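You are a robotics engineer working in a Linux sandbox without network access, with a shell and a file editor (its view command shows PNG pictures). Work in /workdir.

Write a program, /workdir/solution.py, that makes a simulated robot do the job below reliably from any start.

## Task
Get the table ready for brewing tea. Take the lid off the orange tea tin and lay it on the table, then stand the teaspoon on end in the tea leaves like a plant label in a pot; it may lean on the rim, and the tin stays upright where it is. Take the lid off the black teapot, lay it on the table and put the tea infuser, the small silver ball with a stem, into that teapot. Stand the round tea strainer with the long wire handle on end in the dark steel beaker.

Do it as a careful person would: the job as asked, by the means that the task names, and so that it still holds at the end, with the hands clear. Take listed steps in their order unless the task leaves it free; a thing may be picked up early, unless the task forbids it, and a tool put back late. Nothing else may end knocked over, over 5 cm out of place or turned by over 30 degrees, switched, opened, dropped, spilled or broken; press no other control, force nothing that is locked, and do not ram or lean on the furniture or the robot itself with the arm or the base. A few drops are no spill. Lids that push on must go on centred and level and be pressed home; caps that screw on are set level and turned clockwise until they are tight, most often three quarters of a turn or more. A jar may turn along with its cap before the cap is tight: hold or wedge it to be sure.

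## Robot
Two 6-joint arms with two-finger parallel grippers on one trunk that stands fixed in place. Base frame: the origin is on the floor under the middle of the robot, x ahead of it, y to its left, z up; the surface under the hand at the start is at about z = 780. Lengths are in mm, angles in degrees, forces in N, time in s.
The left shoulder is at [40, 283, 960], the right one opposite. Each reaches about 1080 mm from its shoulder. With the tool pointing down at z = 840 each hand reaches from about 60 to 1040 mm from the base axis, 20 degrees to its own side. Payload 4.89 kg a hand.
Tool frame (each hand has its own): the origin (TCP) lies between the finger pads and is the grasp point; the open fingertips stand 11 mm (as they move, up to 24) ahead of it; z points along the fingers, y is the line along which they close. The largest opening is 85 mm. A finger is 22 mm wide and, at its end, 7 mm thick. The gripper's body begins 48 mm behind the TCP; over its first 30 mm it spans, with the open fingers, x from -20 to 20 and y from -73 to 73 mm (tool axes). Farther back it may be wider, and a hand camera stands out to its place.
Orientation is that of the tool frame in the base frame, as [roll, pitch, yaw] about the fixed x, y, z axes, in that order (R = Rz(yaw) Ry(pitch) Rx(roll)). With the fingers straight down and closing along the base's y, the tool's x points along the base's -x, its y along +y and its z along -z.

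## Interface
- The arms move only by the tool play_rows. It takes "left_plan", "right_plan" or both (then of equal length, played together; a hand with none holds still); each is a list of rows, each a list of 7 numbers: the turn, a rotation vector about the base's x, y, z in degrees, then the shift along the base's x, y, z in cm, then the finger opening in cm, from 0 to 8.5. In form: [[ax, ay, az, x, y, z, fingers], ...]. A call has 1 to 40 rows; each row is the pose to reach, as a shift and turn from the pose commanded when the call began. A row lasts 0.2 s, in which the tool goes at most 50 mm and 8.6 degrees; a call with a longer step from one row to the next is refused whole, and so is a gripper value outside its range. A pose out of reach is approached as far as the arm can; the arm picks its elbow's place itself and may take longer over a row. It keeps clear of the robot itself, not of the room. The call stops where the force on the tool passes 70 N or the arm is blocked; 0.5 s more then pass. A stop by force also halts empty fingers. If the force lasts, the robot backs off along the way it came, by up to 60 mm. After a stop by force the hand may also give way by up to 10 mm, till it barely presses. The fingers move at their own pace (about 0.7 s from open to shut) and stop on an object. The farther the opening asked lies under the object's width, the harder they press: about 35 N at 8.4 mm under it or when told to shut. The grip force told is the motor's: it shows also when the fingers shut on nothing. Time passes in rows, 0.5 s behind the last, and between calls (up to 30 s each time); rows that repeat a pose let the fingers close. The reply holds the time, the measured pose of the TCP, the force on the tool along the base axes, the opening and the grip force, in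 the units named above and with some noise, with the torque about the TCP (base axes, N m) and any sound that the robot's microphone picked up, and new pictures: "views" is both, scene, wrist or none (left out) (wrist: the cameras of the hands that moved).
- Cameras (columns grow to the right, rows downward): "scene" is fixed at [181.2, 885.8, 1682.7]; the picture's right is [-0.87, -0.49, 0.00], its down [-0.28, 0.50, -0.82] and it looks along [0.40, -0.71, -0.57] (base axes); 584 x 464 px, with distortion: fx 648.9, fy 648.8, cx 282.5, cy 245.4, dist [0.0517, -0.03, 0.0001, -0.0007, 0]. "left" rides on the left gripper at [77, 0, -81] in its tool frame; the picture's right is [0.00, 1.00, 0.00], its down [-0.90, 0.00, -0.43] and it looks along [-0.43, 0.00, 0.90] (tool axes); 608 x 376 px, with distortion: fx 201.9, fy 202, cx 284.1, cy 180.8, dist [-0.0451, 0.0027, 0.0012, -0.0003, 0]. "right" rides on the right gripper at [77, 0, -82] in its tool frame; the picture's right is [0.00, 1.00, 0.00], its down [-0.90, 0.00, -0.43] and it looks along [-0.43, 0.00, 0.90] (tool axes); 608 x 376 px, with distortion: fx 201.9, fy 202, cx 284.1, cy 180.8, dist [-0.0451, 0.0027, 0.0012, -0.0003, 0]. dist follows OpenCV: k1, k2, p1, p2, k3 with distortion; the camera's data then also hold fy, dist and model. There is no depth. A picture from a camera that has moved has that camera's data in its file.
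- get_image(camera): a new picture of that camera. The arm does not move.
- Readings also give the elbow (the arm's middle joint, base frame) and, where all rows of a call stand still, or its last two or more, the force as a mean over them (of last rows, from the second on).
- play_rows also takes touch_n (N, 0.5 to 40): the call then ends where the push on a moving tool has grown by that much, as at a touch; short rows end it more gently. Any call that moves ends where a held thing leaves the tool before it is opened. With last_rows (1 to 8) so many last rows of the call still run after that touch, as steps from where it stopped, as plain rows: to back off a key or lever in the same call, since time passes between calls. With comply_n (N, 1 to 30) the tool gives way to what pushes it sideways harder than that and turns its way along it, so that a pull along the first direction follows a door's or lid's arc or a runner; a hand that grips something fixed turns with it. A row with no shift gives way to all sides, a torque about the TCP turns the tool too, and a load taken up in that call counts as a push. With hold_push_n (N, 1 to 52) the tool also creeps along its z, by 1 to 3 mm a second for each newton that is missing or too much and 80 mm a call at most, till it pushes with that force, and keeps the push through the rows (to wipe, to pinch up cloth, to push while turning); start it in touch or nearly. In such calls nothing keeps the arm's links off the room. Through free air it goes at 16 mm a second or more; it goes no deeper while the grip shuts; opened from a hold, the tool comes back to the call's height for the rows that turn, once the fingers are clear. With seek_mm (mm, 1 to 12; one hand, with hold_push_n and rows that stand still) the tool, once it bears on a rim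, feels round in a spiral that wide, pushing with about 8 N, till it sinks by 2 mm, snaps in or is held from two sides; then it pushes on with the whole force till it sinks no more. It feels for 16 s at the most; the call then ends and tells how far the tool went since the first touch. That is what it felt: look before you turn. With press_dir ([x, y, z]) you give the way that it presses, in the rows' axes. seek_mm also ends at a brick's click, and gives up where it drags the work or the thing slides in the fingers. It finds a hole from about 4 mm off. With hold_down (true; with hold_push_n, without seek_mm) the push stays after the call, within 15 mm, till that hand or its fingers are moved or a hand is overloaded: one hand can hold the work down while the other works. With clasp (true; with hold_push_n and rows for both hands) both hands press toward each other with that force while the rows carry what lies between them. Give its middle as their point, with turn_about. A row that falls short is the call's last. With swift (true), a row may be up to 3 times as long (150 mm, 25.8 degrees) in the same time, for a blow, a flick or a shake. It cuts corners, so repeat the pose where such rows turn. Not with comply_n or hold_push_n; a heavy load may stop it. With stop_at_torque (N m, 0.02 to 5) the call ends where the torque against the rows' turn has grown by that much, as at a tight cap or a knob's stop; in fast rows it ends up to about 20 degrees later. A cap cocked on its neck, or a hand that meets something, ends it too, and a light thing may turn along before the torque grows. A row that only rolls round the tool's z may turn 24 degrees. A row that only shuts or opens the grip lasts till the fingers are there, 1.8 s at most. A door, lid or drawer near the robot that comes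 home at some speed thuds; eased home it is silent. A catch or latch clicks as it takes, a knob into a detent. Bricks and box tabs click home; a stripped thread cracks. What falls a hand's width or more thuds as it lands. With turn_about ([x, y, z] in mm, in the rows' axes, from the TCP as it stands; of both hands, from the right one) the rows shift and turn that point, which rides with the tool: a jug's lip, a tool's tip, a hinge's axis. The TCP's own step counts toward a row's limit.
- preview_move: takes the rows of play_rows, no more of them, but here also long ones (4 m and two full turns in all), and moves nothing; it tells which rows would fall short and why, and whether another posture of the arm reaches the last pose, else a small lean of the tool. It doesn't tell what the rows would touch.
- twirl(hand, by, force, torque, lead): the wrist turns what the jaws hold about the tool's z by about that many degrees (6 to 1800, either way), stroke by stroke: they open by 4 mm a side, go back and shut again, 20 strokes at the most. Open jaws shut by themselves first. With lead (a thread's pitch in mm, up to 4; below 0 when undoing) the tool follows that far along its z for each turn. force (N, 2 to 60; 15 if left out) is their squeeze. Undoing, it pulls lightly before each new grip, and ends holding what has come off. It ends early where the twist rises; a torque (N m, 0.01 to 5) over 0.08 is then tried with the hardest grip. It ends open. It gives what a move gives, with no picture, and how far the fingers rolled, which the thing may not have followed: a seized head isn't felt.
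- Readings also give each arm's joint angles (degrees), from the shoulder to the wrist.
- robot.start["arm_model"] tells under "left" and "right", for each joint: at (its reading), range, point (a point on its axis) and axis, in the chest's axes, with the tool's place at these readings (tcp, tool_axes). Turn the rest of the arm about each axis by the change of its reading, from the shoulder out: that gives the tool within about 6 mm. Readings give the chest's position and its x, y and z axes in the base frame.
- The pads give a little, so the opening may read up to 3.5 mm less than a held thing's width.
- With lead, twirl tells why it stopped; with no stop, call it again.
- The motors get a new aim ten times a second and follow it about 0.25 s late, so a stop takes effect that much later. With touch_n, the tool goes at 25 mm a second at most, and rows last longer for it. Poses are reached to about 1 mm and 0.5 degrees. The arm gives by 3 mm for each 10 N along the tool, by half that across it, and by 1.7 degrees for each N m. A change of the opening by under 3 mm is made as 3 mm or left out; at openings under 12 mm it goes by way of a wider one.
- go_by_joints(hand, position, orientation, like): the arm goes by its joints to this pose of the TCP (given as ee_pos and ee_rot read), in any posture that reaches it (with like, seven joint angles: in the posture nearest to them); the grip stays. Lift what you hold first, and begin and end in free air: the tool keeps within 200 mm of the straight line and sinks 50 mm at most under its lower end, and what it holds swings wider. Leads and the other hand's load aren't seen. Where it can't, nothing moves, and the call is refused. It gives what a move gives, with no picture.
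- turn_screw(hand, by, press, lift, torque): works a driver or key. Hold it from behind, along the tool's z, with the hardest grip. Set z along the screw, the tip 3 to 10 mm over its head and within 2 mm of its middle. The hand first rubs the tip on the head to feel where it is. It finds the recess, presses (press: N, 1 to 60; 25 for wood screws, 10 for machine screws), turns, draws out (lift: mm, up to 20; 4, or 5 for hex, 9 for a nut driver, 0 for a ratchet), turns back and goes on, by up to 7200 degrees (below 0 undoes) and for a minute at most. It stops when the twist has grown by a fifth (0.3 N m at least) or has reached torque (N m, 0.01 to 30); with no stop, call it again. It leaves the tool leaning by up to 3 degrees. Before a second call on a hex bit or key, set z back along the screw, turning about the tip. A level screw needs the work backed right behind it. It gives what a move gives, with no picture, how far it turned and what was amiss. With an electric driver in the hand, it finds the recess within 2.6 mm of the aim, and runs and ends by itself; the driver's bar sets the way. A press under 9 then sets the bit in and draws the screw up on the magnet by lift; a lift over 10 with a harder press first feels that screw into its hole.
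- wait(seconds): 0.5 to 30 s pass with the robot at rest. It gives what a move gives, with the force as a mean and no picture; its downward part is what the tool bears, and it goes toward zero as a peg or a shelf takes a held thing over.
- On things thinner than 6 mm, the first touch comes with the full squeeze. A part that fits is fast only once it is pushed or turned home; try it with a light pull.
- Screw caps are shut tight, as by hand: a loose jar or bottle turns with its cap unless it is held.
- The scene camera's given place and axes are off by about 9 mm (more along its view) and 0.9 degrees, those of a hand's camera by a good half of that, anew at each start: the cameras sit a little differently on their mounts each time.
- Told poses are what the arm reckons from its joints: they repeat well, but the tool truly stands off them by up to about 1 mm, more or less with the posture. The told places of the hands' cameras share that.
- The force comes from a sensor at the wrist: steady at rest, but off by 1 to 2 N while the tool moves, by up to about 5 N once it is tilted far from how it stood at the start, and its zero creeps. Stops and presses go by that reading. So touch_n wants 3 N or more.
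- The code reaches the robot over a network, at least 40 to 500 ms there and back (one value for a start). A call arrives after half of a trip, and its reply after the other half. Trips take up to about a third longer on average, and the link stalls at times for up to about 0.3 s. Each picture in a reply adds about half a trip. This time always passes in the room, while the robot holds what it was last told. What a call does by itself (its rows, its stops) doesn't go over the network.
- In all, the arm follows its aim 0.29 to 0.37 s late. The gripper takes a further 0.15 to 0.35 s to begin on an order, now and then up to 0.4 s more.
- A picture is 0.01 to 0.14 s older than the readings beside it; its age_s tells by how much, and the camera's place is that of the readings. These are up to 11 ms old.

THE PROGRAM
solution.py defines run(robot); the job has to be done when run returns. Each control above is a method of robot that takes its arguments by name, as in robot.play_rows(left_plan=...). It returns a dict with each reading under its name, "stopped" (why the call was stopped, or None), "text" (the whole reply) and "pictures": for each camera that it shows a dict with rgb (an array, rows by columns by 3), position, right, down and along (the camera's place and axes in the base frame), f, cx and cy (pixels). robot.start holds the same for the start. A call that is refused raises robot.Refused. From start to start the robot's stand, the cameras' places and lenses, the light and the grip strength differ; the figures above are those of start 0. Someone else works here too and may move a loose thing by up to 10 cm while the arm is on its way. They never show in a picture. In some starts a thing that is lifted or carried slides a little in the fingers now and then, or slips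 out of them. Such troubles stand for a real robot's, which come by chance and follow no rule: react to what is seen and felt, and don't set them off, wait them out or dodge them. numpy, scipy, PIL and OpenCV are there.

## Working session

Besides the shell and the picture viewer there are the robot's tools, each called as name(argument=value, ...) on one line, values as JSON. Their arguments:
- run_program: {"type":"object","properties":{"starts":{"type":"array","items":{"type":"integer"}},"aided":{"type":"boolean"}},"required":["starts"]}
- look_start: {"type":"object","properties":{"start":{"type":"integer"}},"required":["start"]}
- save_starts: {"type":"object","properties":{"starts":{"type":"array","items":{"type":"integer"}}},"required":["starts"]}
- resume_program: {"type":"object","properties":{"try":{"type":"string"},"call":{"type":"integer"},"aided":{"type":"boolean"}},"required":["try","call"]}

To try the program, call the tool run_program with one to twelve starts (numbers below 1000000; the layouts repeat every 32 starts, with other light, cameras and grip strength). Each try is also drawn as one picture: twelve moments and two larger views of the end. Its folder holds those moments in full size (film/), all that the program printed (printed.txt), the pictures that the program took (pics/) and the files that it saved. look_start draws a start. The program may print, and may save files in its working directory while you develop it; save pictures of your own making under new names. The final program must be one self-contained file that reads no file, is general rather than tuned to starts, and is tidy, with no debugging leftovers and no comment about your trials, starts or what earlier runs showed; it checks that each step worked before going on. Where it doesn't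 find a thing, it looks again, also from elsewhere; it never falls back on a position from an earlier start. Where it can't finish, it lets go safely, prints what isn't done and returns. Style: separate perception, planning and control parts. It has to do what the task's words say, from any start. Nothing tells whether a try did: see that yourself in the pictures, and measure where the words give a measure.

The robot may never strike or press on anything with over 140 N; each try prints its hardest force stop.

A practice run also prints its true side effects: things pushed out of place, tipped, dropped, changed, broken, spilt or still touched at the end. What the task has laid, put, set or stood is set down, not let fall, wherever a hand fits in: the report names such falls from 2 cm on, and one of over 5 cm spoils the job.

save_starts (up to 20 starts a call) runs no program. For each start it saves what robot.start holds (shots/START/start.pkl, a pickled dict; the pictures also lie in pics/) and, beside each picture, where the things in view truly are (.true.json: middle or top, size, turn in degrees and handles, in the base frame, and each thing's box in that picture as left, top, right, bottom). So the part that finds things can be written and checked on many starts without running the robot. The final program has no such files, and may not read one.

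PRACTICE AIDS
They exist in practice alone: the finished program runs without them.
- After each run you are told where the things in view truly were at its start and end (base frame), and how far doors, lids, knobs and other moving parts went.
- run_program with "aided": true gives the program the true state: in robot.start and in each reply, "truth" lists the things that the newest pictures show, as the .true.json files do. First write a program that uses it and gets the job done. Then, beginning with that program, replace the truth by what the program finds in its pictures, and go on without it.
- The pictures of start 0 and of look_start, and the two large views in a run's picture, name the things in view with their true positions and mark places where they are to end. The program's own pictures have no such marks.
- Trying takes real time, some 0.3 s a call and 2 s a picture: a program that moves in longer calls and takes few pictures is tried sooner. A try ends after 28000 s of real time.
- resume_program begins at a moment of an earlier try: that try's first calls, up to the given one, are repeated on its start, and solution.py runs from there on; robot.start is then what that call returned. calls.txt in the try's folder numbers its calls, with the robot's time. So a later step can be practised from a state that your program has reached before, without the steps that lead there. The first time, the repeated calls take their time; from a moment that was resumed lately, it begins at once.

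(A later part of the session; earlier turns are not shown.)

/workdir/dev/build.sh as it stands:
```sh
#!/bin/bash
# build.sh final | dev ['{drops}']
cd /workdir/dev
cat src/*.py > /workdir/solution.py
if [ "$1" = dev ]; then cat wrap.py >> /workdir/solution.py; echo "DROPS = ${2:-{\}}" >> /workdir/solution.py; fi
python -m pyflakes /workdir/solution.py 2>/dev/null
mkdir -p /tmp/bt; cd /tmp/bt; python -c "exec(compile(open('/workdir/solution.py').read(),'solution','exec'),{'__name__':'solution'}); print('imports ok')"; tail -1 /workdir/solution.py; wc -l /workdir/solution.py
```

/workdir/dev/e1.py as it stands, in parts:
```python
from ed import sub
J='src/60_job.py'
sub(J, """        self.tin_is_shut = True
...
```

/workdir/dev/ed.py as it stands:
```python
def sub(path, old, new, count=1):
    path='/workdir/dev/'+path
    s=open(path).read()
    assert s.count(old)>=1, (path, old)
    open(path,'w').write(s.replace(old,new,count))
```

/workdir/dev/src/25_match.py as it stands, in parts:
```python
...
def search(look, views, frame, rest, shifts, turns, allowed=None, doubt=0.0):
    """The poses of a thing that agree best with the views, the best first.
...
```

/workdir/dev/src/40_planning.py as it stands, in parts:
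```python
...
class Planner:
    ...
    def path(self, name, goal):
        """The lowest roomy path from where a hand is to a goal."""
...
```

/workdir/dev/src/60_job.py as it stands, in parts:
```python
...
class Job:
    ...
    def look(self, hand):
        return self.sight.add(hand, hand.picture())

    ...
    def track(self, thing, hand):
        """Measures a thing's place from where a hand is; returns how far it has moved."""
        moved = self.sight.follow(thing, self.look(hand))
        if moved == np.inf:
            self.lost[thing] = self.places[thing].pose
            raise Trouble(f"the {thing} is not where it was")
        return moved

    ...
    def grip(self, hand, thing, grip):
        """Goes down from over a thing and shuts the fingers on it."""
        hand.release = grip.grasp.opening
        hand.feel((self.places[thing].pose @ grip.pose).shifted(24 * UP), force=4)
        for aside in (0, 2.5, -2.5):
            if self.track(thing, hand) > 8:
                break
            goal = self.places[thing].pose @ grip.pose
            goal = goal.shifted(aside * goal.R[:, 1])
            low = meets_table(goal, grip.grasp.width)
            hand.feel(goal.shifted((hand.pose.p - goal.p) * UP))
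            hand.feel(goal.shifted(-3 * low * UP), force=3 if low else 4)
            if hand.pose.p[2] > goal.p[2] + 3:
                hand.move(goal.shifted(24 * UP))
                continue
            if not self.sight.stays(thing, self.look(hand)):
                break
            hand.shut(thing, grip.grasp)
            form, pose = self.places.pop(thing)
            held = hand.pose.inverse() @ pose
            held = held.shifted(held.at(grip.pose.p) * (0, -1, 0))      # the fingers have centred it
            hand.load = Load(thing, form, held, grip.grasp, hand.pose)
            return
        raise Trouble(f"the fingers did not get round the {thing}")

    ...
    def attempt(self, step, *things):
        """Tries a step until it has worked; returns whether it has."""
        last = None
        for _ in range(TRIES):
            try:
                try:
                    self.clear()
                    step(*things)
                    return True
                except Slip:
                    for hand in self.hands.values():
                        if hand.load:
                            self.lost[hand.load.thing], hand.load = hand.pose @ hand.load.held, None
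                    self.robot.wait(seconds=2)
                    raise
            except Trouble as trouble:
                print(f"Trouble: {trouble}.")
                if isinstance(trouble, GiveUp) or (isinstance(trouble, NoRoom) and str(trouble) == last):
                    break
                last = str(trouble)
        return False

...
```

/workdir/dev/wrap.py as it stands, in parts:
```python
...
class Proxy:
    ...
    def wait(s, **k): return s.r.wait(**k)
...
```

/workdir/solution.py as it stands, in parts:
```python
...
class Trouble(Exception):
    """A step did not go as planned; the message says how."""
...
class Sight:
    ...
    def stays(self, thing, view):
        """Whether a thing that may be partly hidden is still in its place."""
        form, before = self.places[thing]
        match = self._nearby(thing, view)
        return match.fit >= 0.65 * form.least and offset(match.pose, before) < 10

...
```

run_program(starts=[101,102,103,104,105,106,107,108,109,110])

```text
start 101: the program ran to its end; ended at 296 s after 140 calls; force stops 0; side effects: none; picture: runs/023_start101/film.png
truly, at the start (base frame, mm): tea strainer middle [580.0, 20.0, 804.0], turned 0.0 degrees; beaker top [750.0, 300.0, 784.0], turned -90.0 degrees; tea tin middle [830.0, 150.0, 836.0], turned -90.0 degrees; teaspoon middle [660.0, 180.0, 787.0], turned 90.0 degrees; tea tin top [830.0, 150.0, 784.0], turned -90.0 degrees; teapot lid middle [780.0, -150.0, 896.0], turned -90.0 degrees; slab table guest end top [870.0, 0.0, 780.0], turned -90.0 degrees; tea infuser middle [600.0, -150.0, 835.0], turned -90.0 degrees; steel beaker middle [750.0, 300.0, 833.0], turned -90.0 degrees; lid middle [830.0, 150.0, 887.0], turned -90.0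 degrees; dark teapot middle [780.0, -147.0, 833.0], turned -90.0 degrees
truly, at the end (base frame, mm): tea strainer middle [733.0, 302.0, 869.0], turned 171.0 degrees; beaker top [750.0, 300.0, 784.0], turned -90.0 degrees; tea tin middle [831.0, 147.0, 836.0], turned -90.0 degrees; teaspoon middle [846.0, 138.0, 850.0], turned 127.0 degrees; tea tin top [831.0, 147.0, 784.0], turned -90.0 degrees; teapot lid middle [940.0, -270.0, 798.0], turned -90.0 degrees; slab table guest end top [870.0, 0.0, 780.0], turned -90.0 degrees; tea infuser middle [781.0, -150.0, 842.0], turned -63.0 degrees; guest teapot top [780.0, -150.0, 787.0], turned -90.0 degrees; steel beaker middle [750.0, 300.0, 833.0], turned -90.0 degrees
Trouble: the fingers did not get round the spoon.
The table is ready for brewing tea.

start 102: the program ran to its end; ended at 260 s after 132 calls; force stops 0; side effects: none; picture: runs/023_start102/film.png
truly, at the start (base frame, mm): tea strainer middle [630.0, 20.0, 804.0], turned 0.0 degrees; beaker top [800.0, 300.0, 784.0], turned -90.0 degrees; tea tin middle [880.0, 150.0, 836.0], turned -90.0 degrees; teaspoon middle [710.0, 180.0, 787.0], turned 90.0 degrees; tea tin top [880.0, 150.0, 784.0], turned -90.0 degrees; teapot lid middle [830.0, -150.0, 896.0], turned -90.0 degrees; slab table guest end top [920.0, 0.0, 780.0], turned -90.0 degrees; tea infuser middle [650.0, -150.0, 835.0], turned -90.0 degrees; steel beaker middle [800.0, 300.0, 833.0], turned -90.0 degrees
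truly, at the end (base frame, mm): tea strainer middle [783.0, 301.0, 869.0], turned 171.0 degrees; beaker top [800.0, 300.0, 784.0], turned -90.0 degrees; tea tin middle [880.0, 148.0, 836.0], turned -90.0 degrees; teaspoon middle [894.0, 141.0, 854.0], turned 146.0 degrees; tea tin top [880.0, 148.0, 784.0], turned -90.0 degrees; teapot lid middle [710.0, -270.0, 798.0], turned -90.0 degrees; slab table guest end top [920.0, 0.0, 780.0], turned -90.0 degrees; tea infuser middle [830.0, -151.0, 842.0], turned -71.0 degrees; guest teapot top [830.0, -150.0, 787.0], turned -90.0 degrees
The table is ready for brewing tea.

start 103: the program ran to its end; ended at 239 s after 132 calls; force stops 0; side effects: none; picture: runs/023_start103/film.png
truly, at the start (base frame, mm): tea strainer middle [530.0, 20.0, 804.0], turned 0.0 degrees; beaker top [700.0, 300.0, 784.0], turned -90.0 degrees; tea tin middle [780.0, 150.0, 836.0], turned -90.0 degrees; teaspoon middle [610.0, 180.0, 787.0], turned 90.0 degrees; tea tin top [780.0, 150.0, 784.0], turned -90.0 degrees; teapot lid middle [730.0, -150.0, 896.0], turned -90.0 degrees; slab table guest end top [820.0, 0.0, 780.0], turned -90.0 degrees; tea infuser middle [550.0, -150.0, 835.0], turned -90.0 degrees; dark teapot middle [730.0, -147.0, 833.0], turned -90.0 degrees; steel beaker middle [700.0, 300.0, 833.0], turned -90.0 degrees; lid middle [780.0, 150.0, 887.0], turned -90.0 degrees
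truly, at the end (base frame, mm): tea strainer middle [683.0, 302.0, 869.0], turned 168.0 degrees; beaker top [700.0, 300.0, 784.0], turned -90.0 degrees; tea tin middle [780.0, 150.0, 836.0], turned -90.0 degrees; teaspoon middle [793.0, 137.0, 853.0], turned 139.0 degrees; tea tin top [780.0, 150.0, 784.0], turned -90.0 degrees; teapot lid middle [609.0, -270.0, 798.0], turned -90.0 degrees; slab table guest end top [820.0, 0.0, 780.0], turned -90.0 degrees; tea infuser middle [731.0, -150.0, 842.0], turned -68.0 degrees; guest teapot top [730.0, -150.0, 787.0], turned -90.0 degrees; steel beaker middle [700.0, 300.0, 833.0], turned -90.0 degrees
The table is ready for brewing tea.

start 104: the program ran to its end; ended at 283 s after 131 calls; force stops 0; side effects: none; picture: runs/023_start104/film.png
truly, at the start (base frame, mm): tea strainer middle [580.0, 20.0, 804.0], turned 0.0 degrees; beaker top [750.0, 300.0, 784.0], turned -90.0 degrees; tea tin middle [830.0, 150.0, 836.0], turned -90.0 degrees; teaspoon middle [660.0, 180.0, 787.0], turned 90.0 degrees; tea tin top [830.0, 150.0, 784.0], turned -90.0 degrees; teapot lid middle [780.0, -150.0, 896.0], turned -90.0 degrees; slab table guest end top [870.0, 0.0, 780.0], turned -90.0 degrees; tea infuser middle [600.0, -150.0, 835.0], turned -90.0 degrees; dark teapot middle [780.0, -147.0, 833.0], turned -90.0 degrees; steel beaker middle [750.0, 300.0, 833.0], turned -90.0 degrees; lid middle [830.0, 150.0, 887.0], turned -90.0 degrees
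truly, at the end (base frame, mm): tea strainer middle [733.0, 303.0, 869.0], turned 168.0 degrees; beaker top [750.0, 300.0, 784.0], turned -90.0 degrees; tea tin middle [830.0, 151.0, 836.0], turned -90.0 degrees; teaspoon middle [843.0, 136.0, 854.0], turned 141.0 degrees; tea tin top [830.0, 151.0, 784.0], turned -90.0 degrees; teapot lid middle [680.0, -330.0, 798.0], turned -90.0 degrees; slab table guest end top [870.0, 0.0, 780.0], turned -90.0 degrees; tea infuser middle [780.0, -150.0, 842.0], turned -70.0 degrees; guest teapot top [780.0, -150.0, 787.0], turned -90.0 degrees; steel beaker middle [750.0, 300.0, 833.0], turned -90.0 degrees
The table is ready for brewing tea.

start 105: the program ran to its end; ended at 250 s after 132 calls; force stops 0; side effects: none; picture: runs/023_start105/film.png
truly, at the start (base frame, mm): tea strainer middle [630.0, 20.0, 804.0], turned 0.0 degrees; beaker top [800.0, 300.0, 784.0], turned -90.0 degrees; tea tin middle [880.0, 150.0, 836.0], turned -90.0 degrees; teaspoon middle [710.0, 180.0, 787.0], turned 90.0 degrees; tea tin top [880.0, 150.0, 784.0], turned -90.0 degrees; teapot lid middle [830.0, -150.0, 896.0], turned -90.0 degrees; slab table guest end top [920.0, 0.0, 780.0], turned -90.0 degrees; tea infuser middle [650.0, -150.0, 835.0], turned -90.0 degrees; dark teapot middle [830.0, -147.0, 833.0], turned -90.0 degrees; steel beaker middle [800.0, 300.0, 833.0], turned -90.0 degrees
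truly, at the end (base frame, mm): tea strainer middle [781.0, 303.0, 869.0], turned 170.0 degrees; beaker top [800.0, 300.0, 784.0], turned -90.0 degrees; tea tin middle [880.0, 151.0, 836.0], turned -90.0 degrees; teaspoon middle [895.0, 145.0, 855.0], turned 155.0 degrees; tea tin top [880.0, 151.0, 784.0], turned -90.0 degrees; teapot lid middle [731.0, -331.0, 798.0], turned -90.0 degrees; slab table guest end top [920.0, 0.0, 780.0], turned -90.0 degrees; tea infuser middle [830.0, -150.0, 842.0], turned -71.0 degrees; guest teapot top [830.0, -150.0, 787.0], turned -90.0 degrees
The table is ready for brewing tea.

start 106: the program ran to its end; ended at 268 s after 132 calls; force stops 0; side effects: none; picture: runs/023_start106/film.png
truly, at the start (base frame, mm): tea strainer middle [530.0, 20.0, 804.0], turned 0.0 degrees; beaker top [700.0, 300.0, 784.0], turned -90.0 degrees; tea tin middle [780.0, 150.0, 836.0], turned -90.0 degrees; teaspoon middle [610.0, 180.0, 787.0], turned 90.0 degrees; teapot lid middle [730.0, -150.0, 896.0], turned -90.0 degrees; slab table guest end top [820.0, 0.0, 780.0], turned -90.0 degrees; tea infuser middle [550.0, -150.0, 835.0], turned -90.0 degrees; steel beaker middle [700.0, 300.0, 833.0], turned -90.0 degrees; lid middle [780.0, 150.0, 887.0], turned -90.0 degrees
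truly, at the end (base frame, mm): tea strainer middle [679.0, 304.0, 870.0], turned 168.0 degrees; beaker top [700.0, 300.0, 784.0], turned -90.0 degrees; tea tin middle [780.0, 151.0, 836.0], turned -90.0 degrees; teaspoon middle [793.0, 136.0, 855.0], turned 140.0 degrees; tea tin top [780.0, 151.0, 784.0], turned -90.0 degrees; teapot lid middle [870.0, -50.0, 798.0], turned -90.0 degrees; slab table guest end top [820.0, 0.0, 780.0], turned -90.0 degrees; tea infuser middle [730.0, -150.0, 842.0], turned -76.0 degrees; guest teapot top [730.0, -150.0, 787.0], turned -90.0 degrees; steel beaker middle [700.0, 300.0, 833.0], turned -90.0 degrees
The table is ready for brewing tea.

start 107: the program ran to its end; ended at 280 s after 131 calls; force stops 0; side effects: none; picture: runs/023_start107/film.png
truly, at the start (base frame, mm): tea strainer middle [580.0, 20.0, 804.0], turned 0.0 degrees; beaker top [750.0, 300.0, 784.0], turned -90.0 degrees; tea tin middle [830.0, 150.0, 836.0], turned -90.0 degrees; teaspoon middle [660.0, 180.0, 787.0], turned 90.0 degrees; teapot lid middle [780.0, -150.0, 896.0], turned -90.0 degrees; slab table guest end top [870.0, 0.0, 780.0], turned -90.0 degrees; tea infuser middle [600.0, -150.0, 835.0], turned -90.0 degrees; steel beaker middle [750.0, 300.0, 833.0], turned -90.0 degrees; lid middle [830.0, 150.0, 887.0], turned -90.0 degrees; dark teapot middle [780.0, -147.0, 833.0], turned -90.0 degrees
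truly, at the end (base frame, mm): tea strainer middle [722.0, 305.0, 875.0], turned 163.0 degrees; beaker top [750.0, 300.0, 784.0], turned -90.0 degrees; tea tin middle [830.0, 151.0, 836.0], turned -90.0 degrees; teaspoon middle [843.0, 136.0, 856.0], turned 137.0 degrees; tea tin top [830.0, 151.0, 784.0], turned -90.0 degrees; teapot lid middle [681.0, -330.0, 798.0], turned -90.0 degrees; slab table guest end top [870.0, 0.0, 780.0], turned -90.0 degrees; tea infuser middle [781.0, -151.0, 842.0], turned -66.0 degrees; guest teapot top [780.0, -150.0, 787.0], turned -90.0 degrees; steel beaker middle [750.0, 300.0, 833.0], turned -90.0 degrees
The table is ready for brewing tea.

start 108: the program ran to its end; ended at 282 s after 132 calls; force stops 0; side effects: none; picture: runs/023_start108/film.png
truly, at the start (base frame, mm): tea strainer middle [630.0, 20.0, 804.0], turned 0.0 degrees; beaker top [800.0, 300.0, 784.0], turned -90.0 degrees; tea tin middle [880.0, 150.0, 836.0], turned -90.0 degrees; teaspoon middle [710.0, 180.0, 787.0], turned 90.0 degrees; tea tin top [880.0, 150.0, 784.0], turned -90.0 degrees; teapot lid middle [830.0, -150.0, 896.0], turned -90.0 degrees; slab table guest end top [920.0, 0.0, 780.0], turned -90.0 degrees; tea infuser middle [650.0, -150.0, 835.0], turned -90.0 degrees; dark teapot middle [830.0, -147.0, 833.0], turned -90.0 degrees; steel beaker middle [800.0, 300.0, 833.0], turned -90.0 degrees; lid middle [880.0, 150.0, 887.0], turned -90.0 degrees
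truly, at the end (base frame, mm): tea strainer middle [772.0, 304.0, 875.0], turned 161.0 degrees; beaker top [800.0, 300.0, 784.0], turned -90.0 degrees; tea tin middle [880.0, 149.0, 836.0], turned -90.0 degrees; teaspoon middle [893.0, 135.0, 854.0], turned 140.0 degrees; tea tin top [880.0, 149.0, 784.0], turned -90.0 degrees; teapot lid middle [730.0, -329.0, 798.0], turned -90.0 degrees; slab table guest end top [920.0, 0.0, 780.0], turned -90.0 degrees; tea infuser middle [830.0, -149.0, 842.0], turned -70.0 degrees; guest teapot top [830.0, -150.0, 787.0], turned -90.0 degrees
The table is ready for brewing tea.

start 109: the program ran to its end; ended at 275 s after 131 calls; force stops 0; side effects: none; picture: runs/023_start109/film.png
truly, at the start (base frame, mm): tea strainer middle [530.0, 20.0, 804.0], turned 0.0 degrees; beaker top [700.0, 300.0, 784.0], turned -90.0 degrees; tea tin middle [780.0, 150.0, 836.0], turned -90.0 degrees; teaspoon middle [610.0, 180.0, 787.0], turned 90.0 degrees; teapot lid middle [730.0, -150.0, 896.0], turned -90.0 degrees; slab table guest end top [820.0, 0.0, 780.0], turned -90.0 degrees; tea infuser middle [550.0, -150.0, 835.0], turned -90.0 degrees; lid middle [780.0, 150.0, 887.0], turned -90.0 degrees; steel beaker middle [700.0, 300.0, 833.0], turned -90.0 degrees; dark teapot middle [730.0, -147.0, 833.0], turned -90.0 degrees
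truly, at the end (base frame, mm): tea strainer middle [683.0, 303.0, 869.0], turned 165.0 degrees; beaker top [700.0, 300.0, 784.0], turned -90.0 degrees; tea tin middle [780.0, 151.0, 836.0], turned -90.0 degrees; teaspoon middle [791.0, 140.0, 854.0], turned 146.0 degrees; tea tin top [780.0, 151.0, 784.0], turned -90.0 degrees; teapot lid middle [870.0, -50.0, 798.0], turned -90.0 degrees; slab table guest end top [820.0, 0.0, 780.0], turned -90.0 degrees; tea infuser middle [729.0, -150.0, 842.0], turned -68.0 degrees; guest teapot top [730.0, -150.0, 787.0], turned -90.0 degrees; steel beaker middle [700.0, 300.0, 833.0], turned -90.0 degrees
The table is ready for brewing tea.

start 110: the program ran to its end; ended at 265 s after 139 calls; force stops 0; side effects: none; picture: runs/023_start110/film.png
truly, at the start (base frame, mm): tea strainer middle [580.0, 20.0, 804.0], turned 0.0 degrees; beaker top [750.0, 300.0, 784.0], turned -90.0 degrees; tea tin middle [830.0, 150.0, 836.0], turned -90.0 degrees; teaspoon middle [660.0, 180.0, 787.0], turned 90.0 degrees; teapot lid middle [780.0, -150.0, 896.0], turned -90.0 degrees; slab table guest end top [870.0, 0.0, 780.0], turned -90.0 degrees; tea infuser middle [600.0, -150.0, 835.0], turned -90.0 degrees; dark teapot middle [780.0, -147.0, 833.0], turned -90.0 degrees; lid middle [830.0, 150.0, 887.0], turned -90.0 degrees; steel beaker middle [750.0, 300.0, 833.0], turned -90.0 degrees
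truly, at the end (base frame, mm): tea strainer middle [732.0, 278.0, 874.0], turned -131.0 degrees; beaker top [750.0, 300.0, 784.0], turned -90.0 degrees; tea tin middle [830.0, 150.0, 836.0], turned -90.0 degrees; teaspoon middle [838.0, 148.0, 855.0], turned 173.0 degrees; tea tin top [830.0, 150.0, 784.0], turned -90.0 degrees; teapot lid middle [659.0, -310.0, 798.0], turned -94.0 degrees; slab table guest end top [870.0, 0.0, 780.0], turned -90.0 degrees; steel beaker middle [750.0, 300.0, 833.0], turned -90.0 degrees
The table is ready for brewing tea.
```

```bash
cd /workdir/runs; ls 023_start110 023_start110/pics 023_start110/film | tr '\n' ' ' | cut -c1-2500; echo; grep -n "get_image" 023_start110/calls.txt | cut -c1-100; cat 023_start110/printed.txt
```

```text
023_start110: calls.txt film film.png pics printed.txt solution.py  023_start110/film: 00_0s.png 01_20s.png 02_52s.png 03_71s.png 04_88s.png 05_102s.png 06_125s.png 07_141s.png 08_169s.png 09_205s.png 10_231s.png 11_265s.png  023_start110/pics: 000_left.json 000_left.png 000_right.json 000_right.png 000_scene.json 000_scene.png 003_right.json 003_right.png 006_right.json 006_right.png 008_right.json 008_right.png 011_right.json 011_right.png 015_left.json 015_left.png 017_left.json 017_left.png 020_left.json 020_left.png 022_left.json 022_left.png 026_left.json 026_left.png 029_left.json 029_left.png 031_left.json 031_left.png 034_left.json 034_left.png 036_left.json 036_left.png 038_left.json 038_left.png 041_left.json 041_left.png 043_left.json 043_left.png 046_left.json 046_left.png 049_left.json 049_left.png 060_left.json 060_left.png 069_left.json 069_left.png 072_left.json 072_left.png 075_left.json 075_left.png 082_left.json 082_left.png 084_left.json 084_left.png 086_left.json 086_left.png 088_left.json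 088_left.png 091_left.json 091_left.png 097_left.json 097_left.png 101_right.json 101_right.png 103_right.json 103_right.png 106_right.json 106_right.png 115_right.json 115_right.png 117_right.json 117_right.png 119_right.json 119_right.png 122_right.json 122_right.png 127_right.json 127_right.png 129_right.json 129_right.png 131_right.json 131_right.png 137_right.json 137_right.png 141_left.json 141_left.png 144_right.json 144_right.png 146_right.json 146_right.png 150_right.json 150_right.png 154_right.json 154_right.png 156_right.json 156_right.png 159_right.json 159_right.png 164_right.json 164_right.png 

3:3 3.6 s get_image
5:5 5.8 s get_image
7:7 9.4 s get_image
9:9 13.1 s get_image
12:12 19.6 s get_image
14:14 21.9 s get_image
16:16 25.6 s get_image
18:18 29.2 s get_image
21:21 54.1 s get_image
23:23 59.4 s get_image
25:25 62.3 s get_image
27:27 64.8 s get_image
29:29 67.5 s get_image
31:31 69.6 s get_image
33:33 71.5 s get_image
35:35 74.1 s get_image
37:37 76.6 s get_image
40:40 80.0 s get_image
48:48 94.9 s get_image
55:55 114.5 s get_image
57:57 117.0 s get_image
60:60 120.8 s get_image
65:65 132.1 s get_image
67:67 133.8 s get_image
69:69 135.7 s get_image
71:71 137.4 s get_image
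73:73 141.0 s get_image
78:78 151.7 s get_image
81:81 159.2 s get_image
83:83 161.7 s get_image
86:86 165.4 s get_image
93:93 179.4 s get_image
95:95 182.2 s get_image
97:97 184.7 s get_image
100:100 188.3 s get_image
104:104 195.4 s get_image
106:106 196.7 s get_image
108:108 200.1 s get_image
113:113 210.5 s get_image
116:116 218.9 s get_image
119:119 227.5 s get_image
121:121 230.0 s get_image
124:124 233.4 s get_image
128:128 241.6 s get_image
130:130 243.3 s get_image
132:132 246.6 s get_image
137:137 258.3 s get_image
The table is ready for brewing tea.
```

View /workdir/runs/023_start110/film.png

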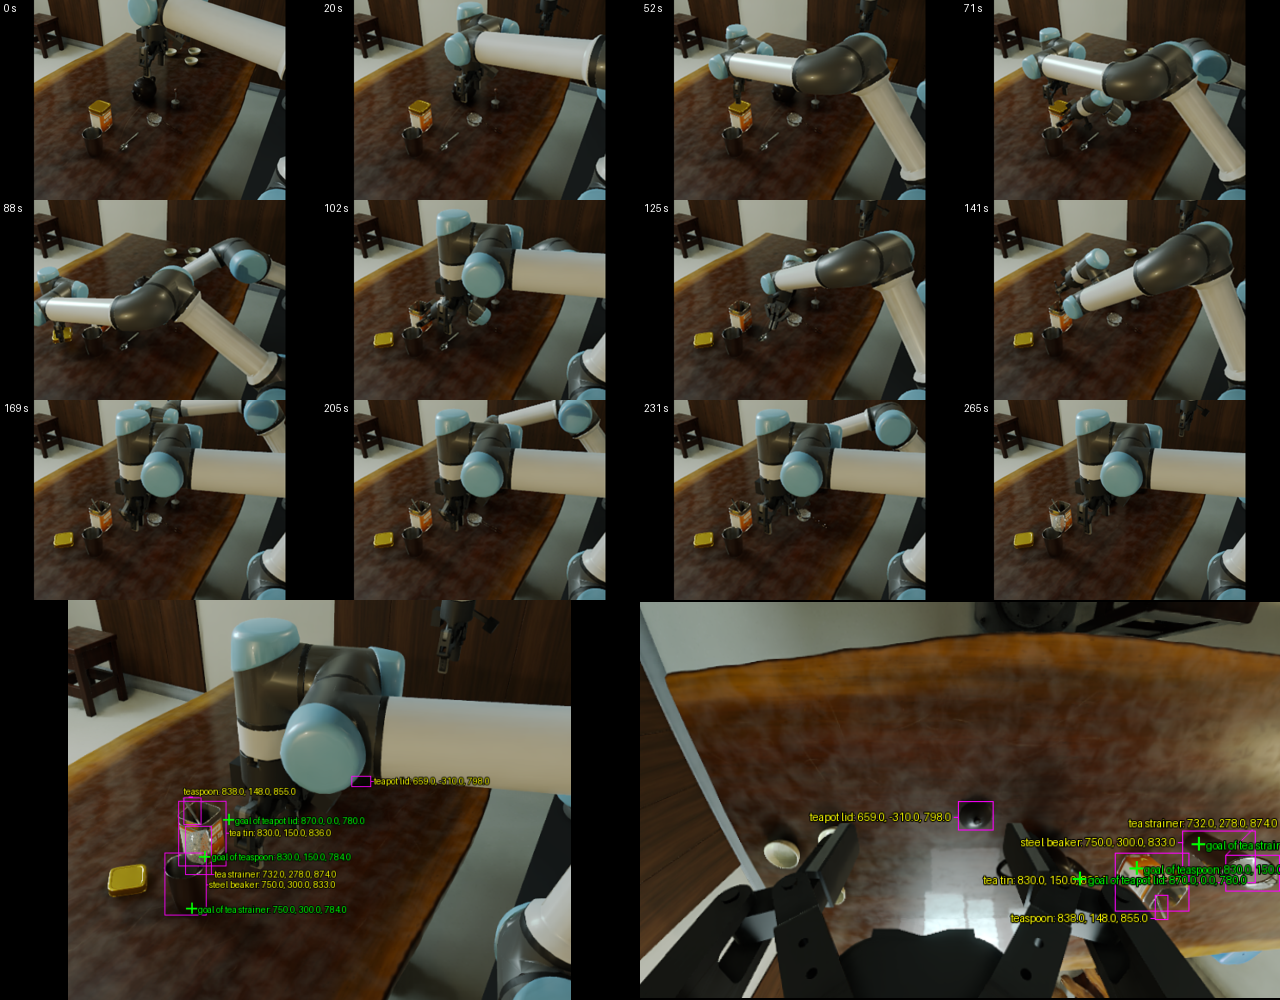

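```bash
cd /workdir/runs; sed -n 40,50p 023_start110/calls.txt | cut -c1-200; cat 023_start110/pics/060_left.json | head -c 900; echo; cat ../dev/pics.py
```

```text
40 80.0 s get_image
41 81.9 s play_rows
42 84.0 s play_rows
43 85.7 s play_rows
44 88.5 s play_rows
45 91.0 s play_rows
46 92.5 s play_rows
47 94.9 s play_rows
48 94.9 s get_image
49 99.8 s play_rows
50 101.5 s play_rows
{"position": [968.0, 362.1, 937.9], "right": [0.6491, -0.7606, 0.0007], "down": [-0.6869, -0.5857, 0.4303], "along": [-0.327, -0.2798, -0.9027], "f": 201.9, "cx": 284.1, "cy": 180.8, "fy": 202.0, "dist": [-0.0451, 0.0027, 0.0012, -0.0003, 0], "model": "radial", "age_s": 0.083}
import sys,pickle,cv2,numpy as np
run=sys.argv[1]; cols=int(sys.argv[2]); ims=[]
for a in sys.argv[3:]:
    r=run
    if ':' in a: r,a=a.split(':')
    p=pickle.load(open(f'/workdir/runs/{r}/d{int(a):03d}.pkl','rb'))
    im=cv2.imdecode(np.frombuffer(p['png'],np.uint8),1)[...,::-1].copy()
    im=(255*(im/255.)**0.7).astype(np.uint8)
    cv2.putText(im,f"{r[-8:]} {a} {p['tag']}",(5,15),0,0.5,(0,255,255),1); ims.append(im)
while len(ims)%cols: ims.append(np.zeros_like(ims[0]))
cv2.imwrite('z.png',np.vstack([np.hstack(ims[i:i+cols]) for i in range(0,len(ims),cols)]))
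```

```bash
cd /workdir/dev; cat > sheet.py <<'EOF'
"""sheet.py batch -> z.png : per try, the program's pictures after each release"""
import sys,glob,json,cv2,numpy as np,os,re
sys.path.insert(0,'/tmp')
def load(run):
    out=[]
    for f in sorted(glob.glob(run+'/pics/*.json')):
        if 'scene' in f or 'true' in f: continue
        d=json.load(open(f)); d['file']=f[:-5]+'.png'; out.append(d)
    return out
def proj(d,p):
    R=np.array([d['right'],d['down'],d['along']]); q=R@(np.array(p,float)-d['position'])
    return q[0]/q[2]*d['f']+d['cx'],q[1]/q[2]*d['f']+d['cy'],q[2],np.linalg.norm(q)
def crop(d,c,half=95):
    im=cv2.imread(d['file']); im=cv2.copyMakeBorder(im,half,half,half,half,0)
    x,y=int(np.clip(c[0],0,607)),int(np.clip(c[1],0,375)); im=im[y:y+2*half,x:x+2*half]
    im=(255*(im/255.)**0.65).astype(np.uint8); cv2.putText(im,os.path.basename(d['file'])[:5],(3,12),0,0.4,(0,255,255),1); return im
rows=[]
for run in sorted(sum((glob.glob('/workdir/runs/'+a+'*') for a in sys.argv[1:]),[])):
    P=load(run); n=int(re.search(r'start(\d+)',run).group(1))
    t=[t for f in glob.glob(f'/workdir/shots/{n%32}/pics/*.true.json') for t in json.load(open(f)) if 'table' in t['name']][0]
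    dx=t['top'][0]-870
    ims=[]
    # pictures taken low down, looking at the table (lids)
    low=[d for d in P if 925<d['position'][2]<985 and d['along'][2]<-0.85]
    def tcp(d):
        a=np.array(d['along']);dn=np.array(d['down']); z=0.9*a-0.43*dn; x=-0.43*a-0.9*dn; return np.array(d['position'])-77*x+81*z
    tin=np.array([830+dx,150]); pot=np.array([780+dx,-150])
    a=[d for d in P if abs(tcp(d)[2]-853)<6 and d['along'][2]<-0.85 and np.linalg.norm(tcp(d)[:2]-tin)>90]
    b=[d for d in P if abs(tcp(d)[2]-887)<5 and d['along'][2]<-0.85 and np.linalg.norm(tcp(d)[:2]-pot)>90 and np.linalg.norm(tcp(d)[:2]-tin)>90]
    def lid(l): return crop(l[0],proj(l[0],[*tcp(l[0])[:2],790])) if l else np.zeros((190,190,3),np.uint8)
    def last(p):
        c=[d for d in P if proj(d,p)[2]>0 and proj(d,p)[3]<300 and abs(proj(d,p)[0]-284)<110 and 0<proj(d,p)[1]<330]
        return crop(c[-1],proj(c[-1],p)) if c else np.zeros((190,190,3),np.uint8)
    ims=[lid(a),last([*tin,900]),lid(b),last([*pot,885]),last([750+dx,300,900])]
    cv2.putText(ims[0],str(n),(3,182),0,0.6,(0,255,0),2); rows.append(np.hstack(ims))
if len(rows)%2: rows.append(np.zeros_like(rows[0]))
h=len(rows)//2
cv2.imwrite('/workdir/dev/z.png',np.hstack([np.vstack(rows[:h]),np.full((190*h,12,3),255,np.uint8),np.vstack(rows[h:])]))
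EOF
python sheet.py 023_
```

```text
Traceback (most recent call last):
  File "/workdir/dev/sheet.py", line 20, in <module>
    t=[t for f in glob.glob(f'/workdir/shots/{n%32}/pics/*.true.json') for t in json.load(open(f)) if 'table' in t['name']][0]
                                                                                                                 ~^^^^^^^^
TypeError: string indices must be integers, not 'str'
```

View /workdir/dev/z.png

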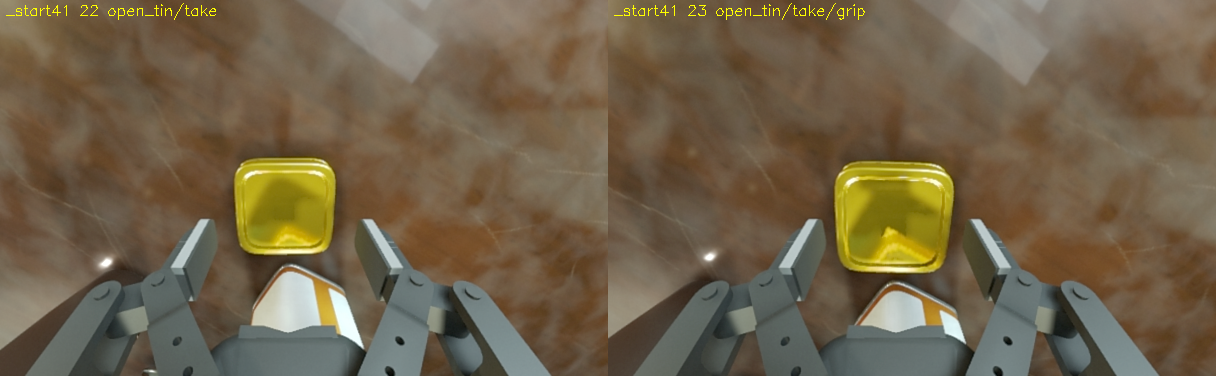

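```bash
cd /workdir/dev; python - <<'EOF'
s=open('sheet.py').read()
a=s.index("    t=[t for f"); b=s.index("    ims=[]")
s=s[:a]+"    dx=(50,-50,0)[n%32%3]\n"+s[b:]
open('sheet.py','w').write(s)
EOF
python sheet.py 023_
```

```text
(no output)
```

View /workdir/dev/z.png

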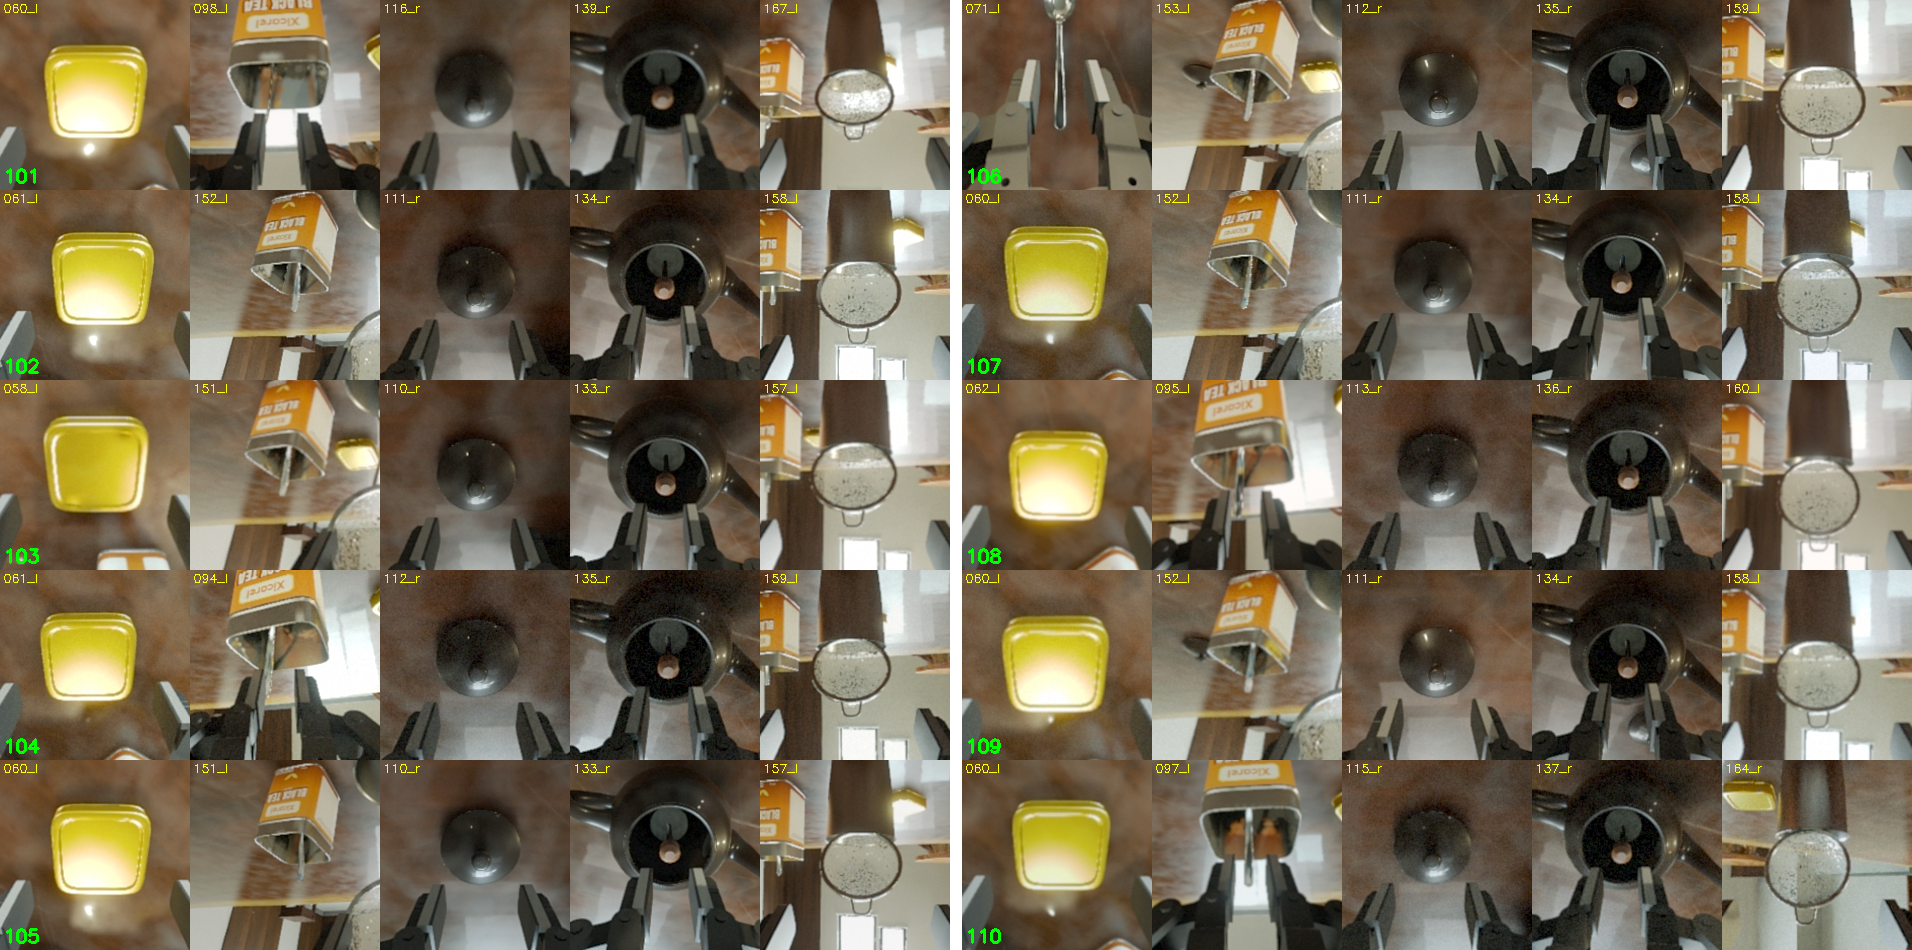

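```bash
cd /workdir/runs/023_start101; ls pics | grep png | tr '\n' ' '; python - <<'EOF'
import cv2,numpy as np,glob,json
fs=[f for f in sorted(glob.glob('pics/*left.png')) if 62<=int(f[5:8])<=86]
ims=[]
for f in fs[:9]:
    im=cv2.imread(f); im=(255*(im/255.)**0.7).astype(np.uint8); d=json.load(open(f[:-4]+'.json'))
    cv2.putText(im,f[5:8]+' '+str(d['position']),(5,15),0,0.5,(0,255,255),1); ims.append(im[:, 60:540])
while len(ims)%3: ims.append(np.zeros_like(ims[0]))
cv2.imwrite('/workdir/dev/z.png',np.vstack([np.hstack(ims[i:i+3]) for i in range(0,len(ims),3)]))
EOF
```

```text
000_left.png 000_right.png 000_scene.png 003_right.png 006_right.png 008_right.png 011_right.png 015_left.png 017_left.png 020_left.png 022_left.png 026_left.png 029_left.png 031_left.png 034_left.png 036_left.png 039_left.png 041_left.png 044_left.png 046_left.png 050_left.png 060_left.png 069_left.png 072_left.png 076_left.png 079_left.png 082_left.png 087_left.png 089_left.png 092_left.png 098_left.png 102_right.png 104_right.png 107_right.png 116_right.png 118_right.png 120_right.png 124_right.png 128_right.png 131_right.png 133_right.png 139_right.png 142_left.png 145_left.png 148_left.png 152_left.png 155_left.png 157_left.png 159_left.png 161_left.png 167_left.png 
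```

View /workdir/dev/z.png

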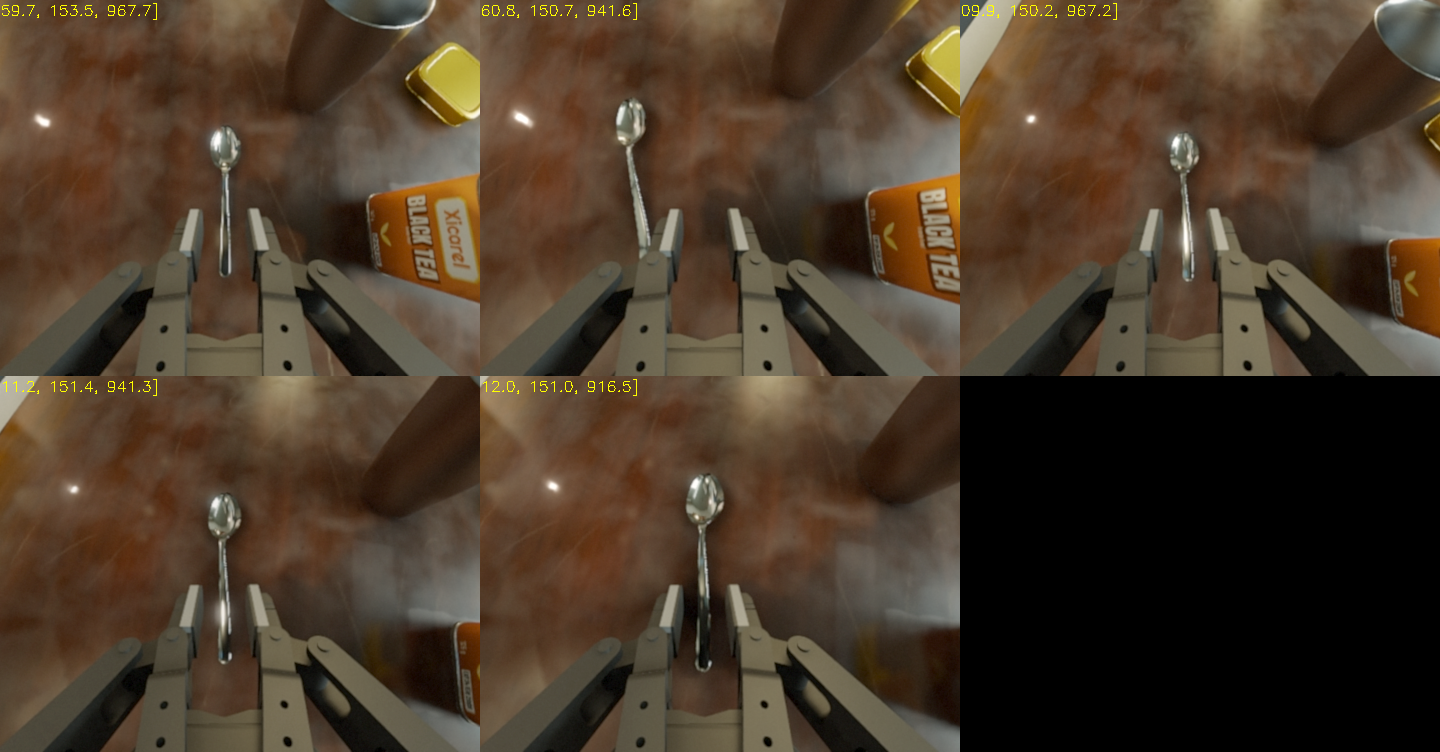

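```bash
cd /workdir/dev; cat > e3.py <<'EOF'
from ed import sub
J='src/60_job.py'
sub(J, """            if self.track(thing, hand) > 8:
                break
""", """            if self.track(thing, hand) > 8:
                raise Trouble(f"the {thing} has been moved")
""")
sub(J, """            if not self.sight.stays(thing, self.look(hand)):
                break
            hand.shut""", """            if not self.sight.stays(thing, self.look(hand)):
                raise Trouble(f"the {thing} is not seen between the fingers")
            hand.shut""")
sub(J, """                    self.robot.wait(seconds=2)
""", """                    self.robot.wait(seconds=2)      # the fallen thing comes to rest
""")
EOF
python e3.py; ./build.sh final; cp /workdir/solution.py final_v2.py
```

```text
imports ok
    print(f"Not done: {'; '.join(undone)}." if undone else "The table is ready for brewing tea.")
1591 /workdir/solution.py
```

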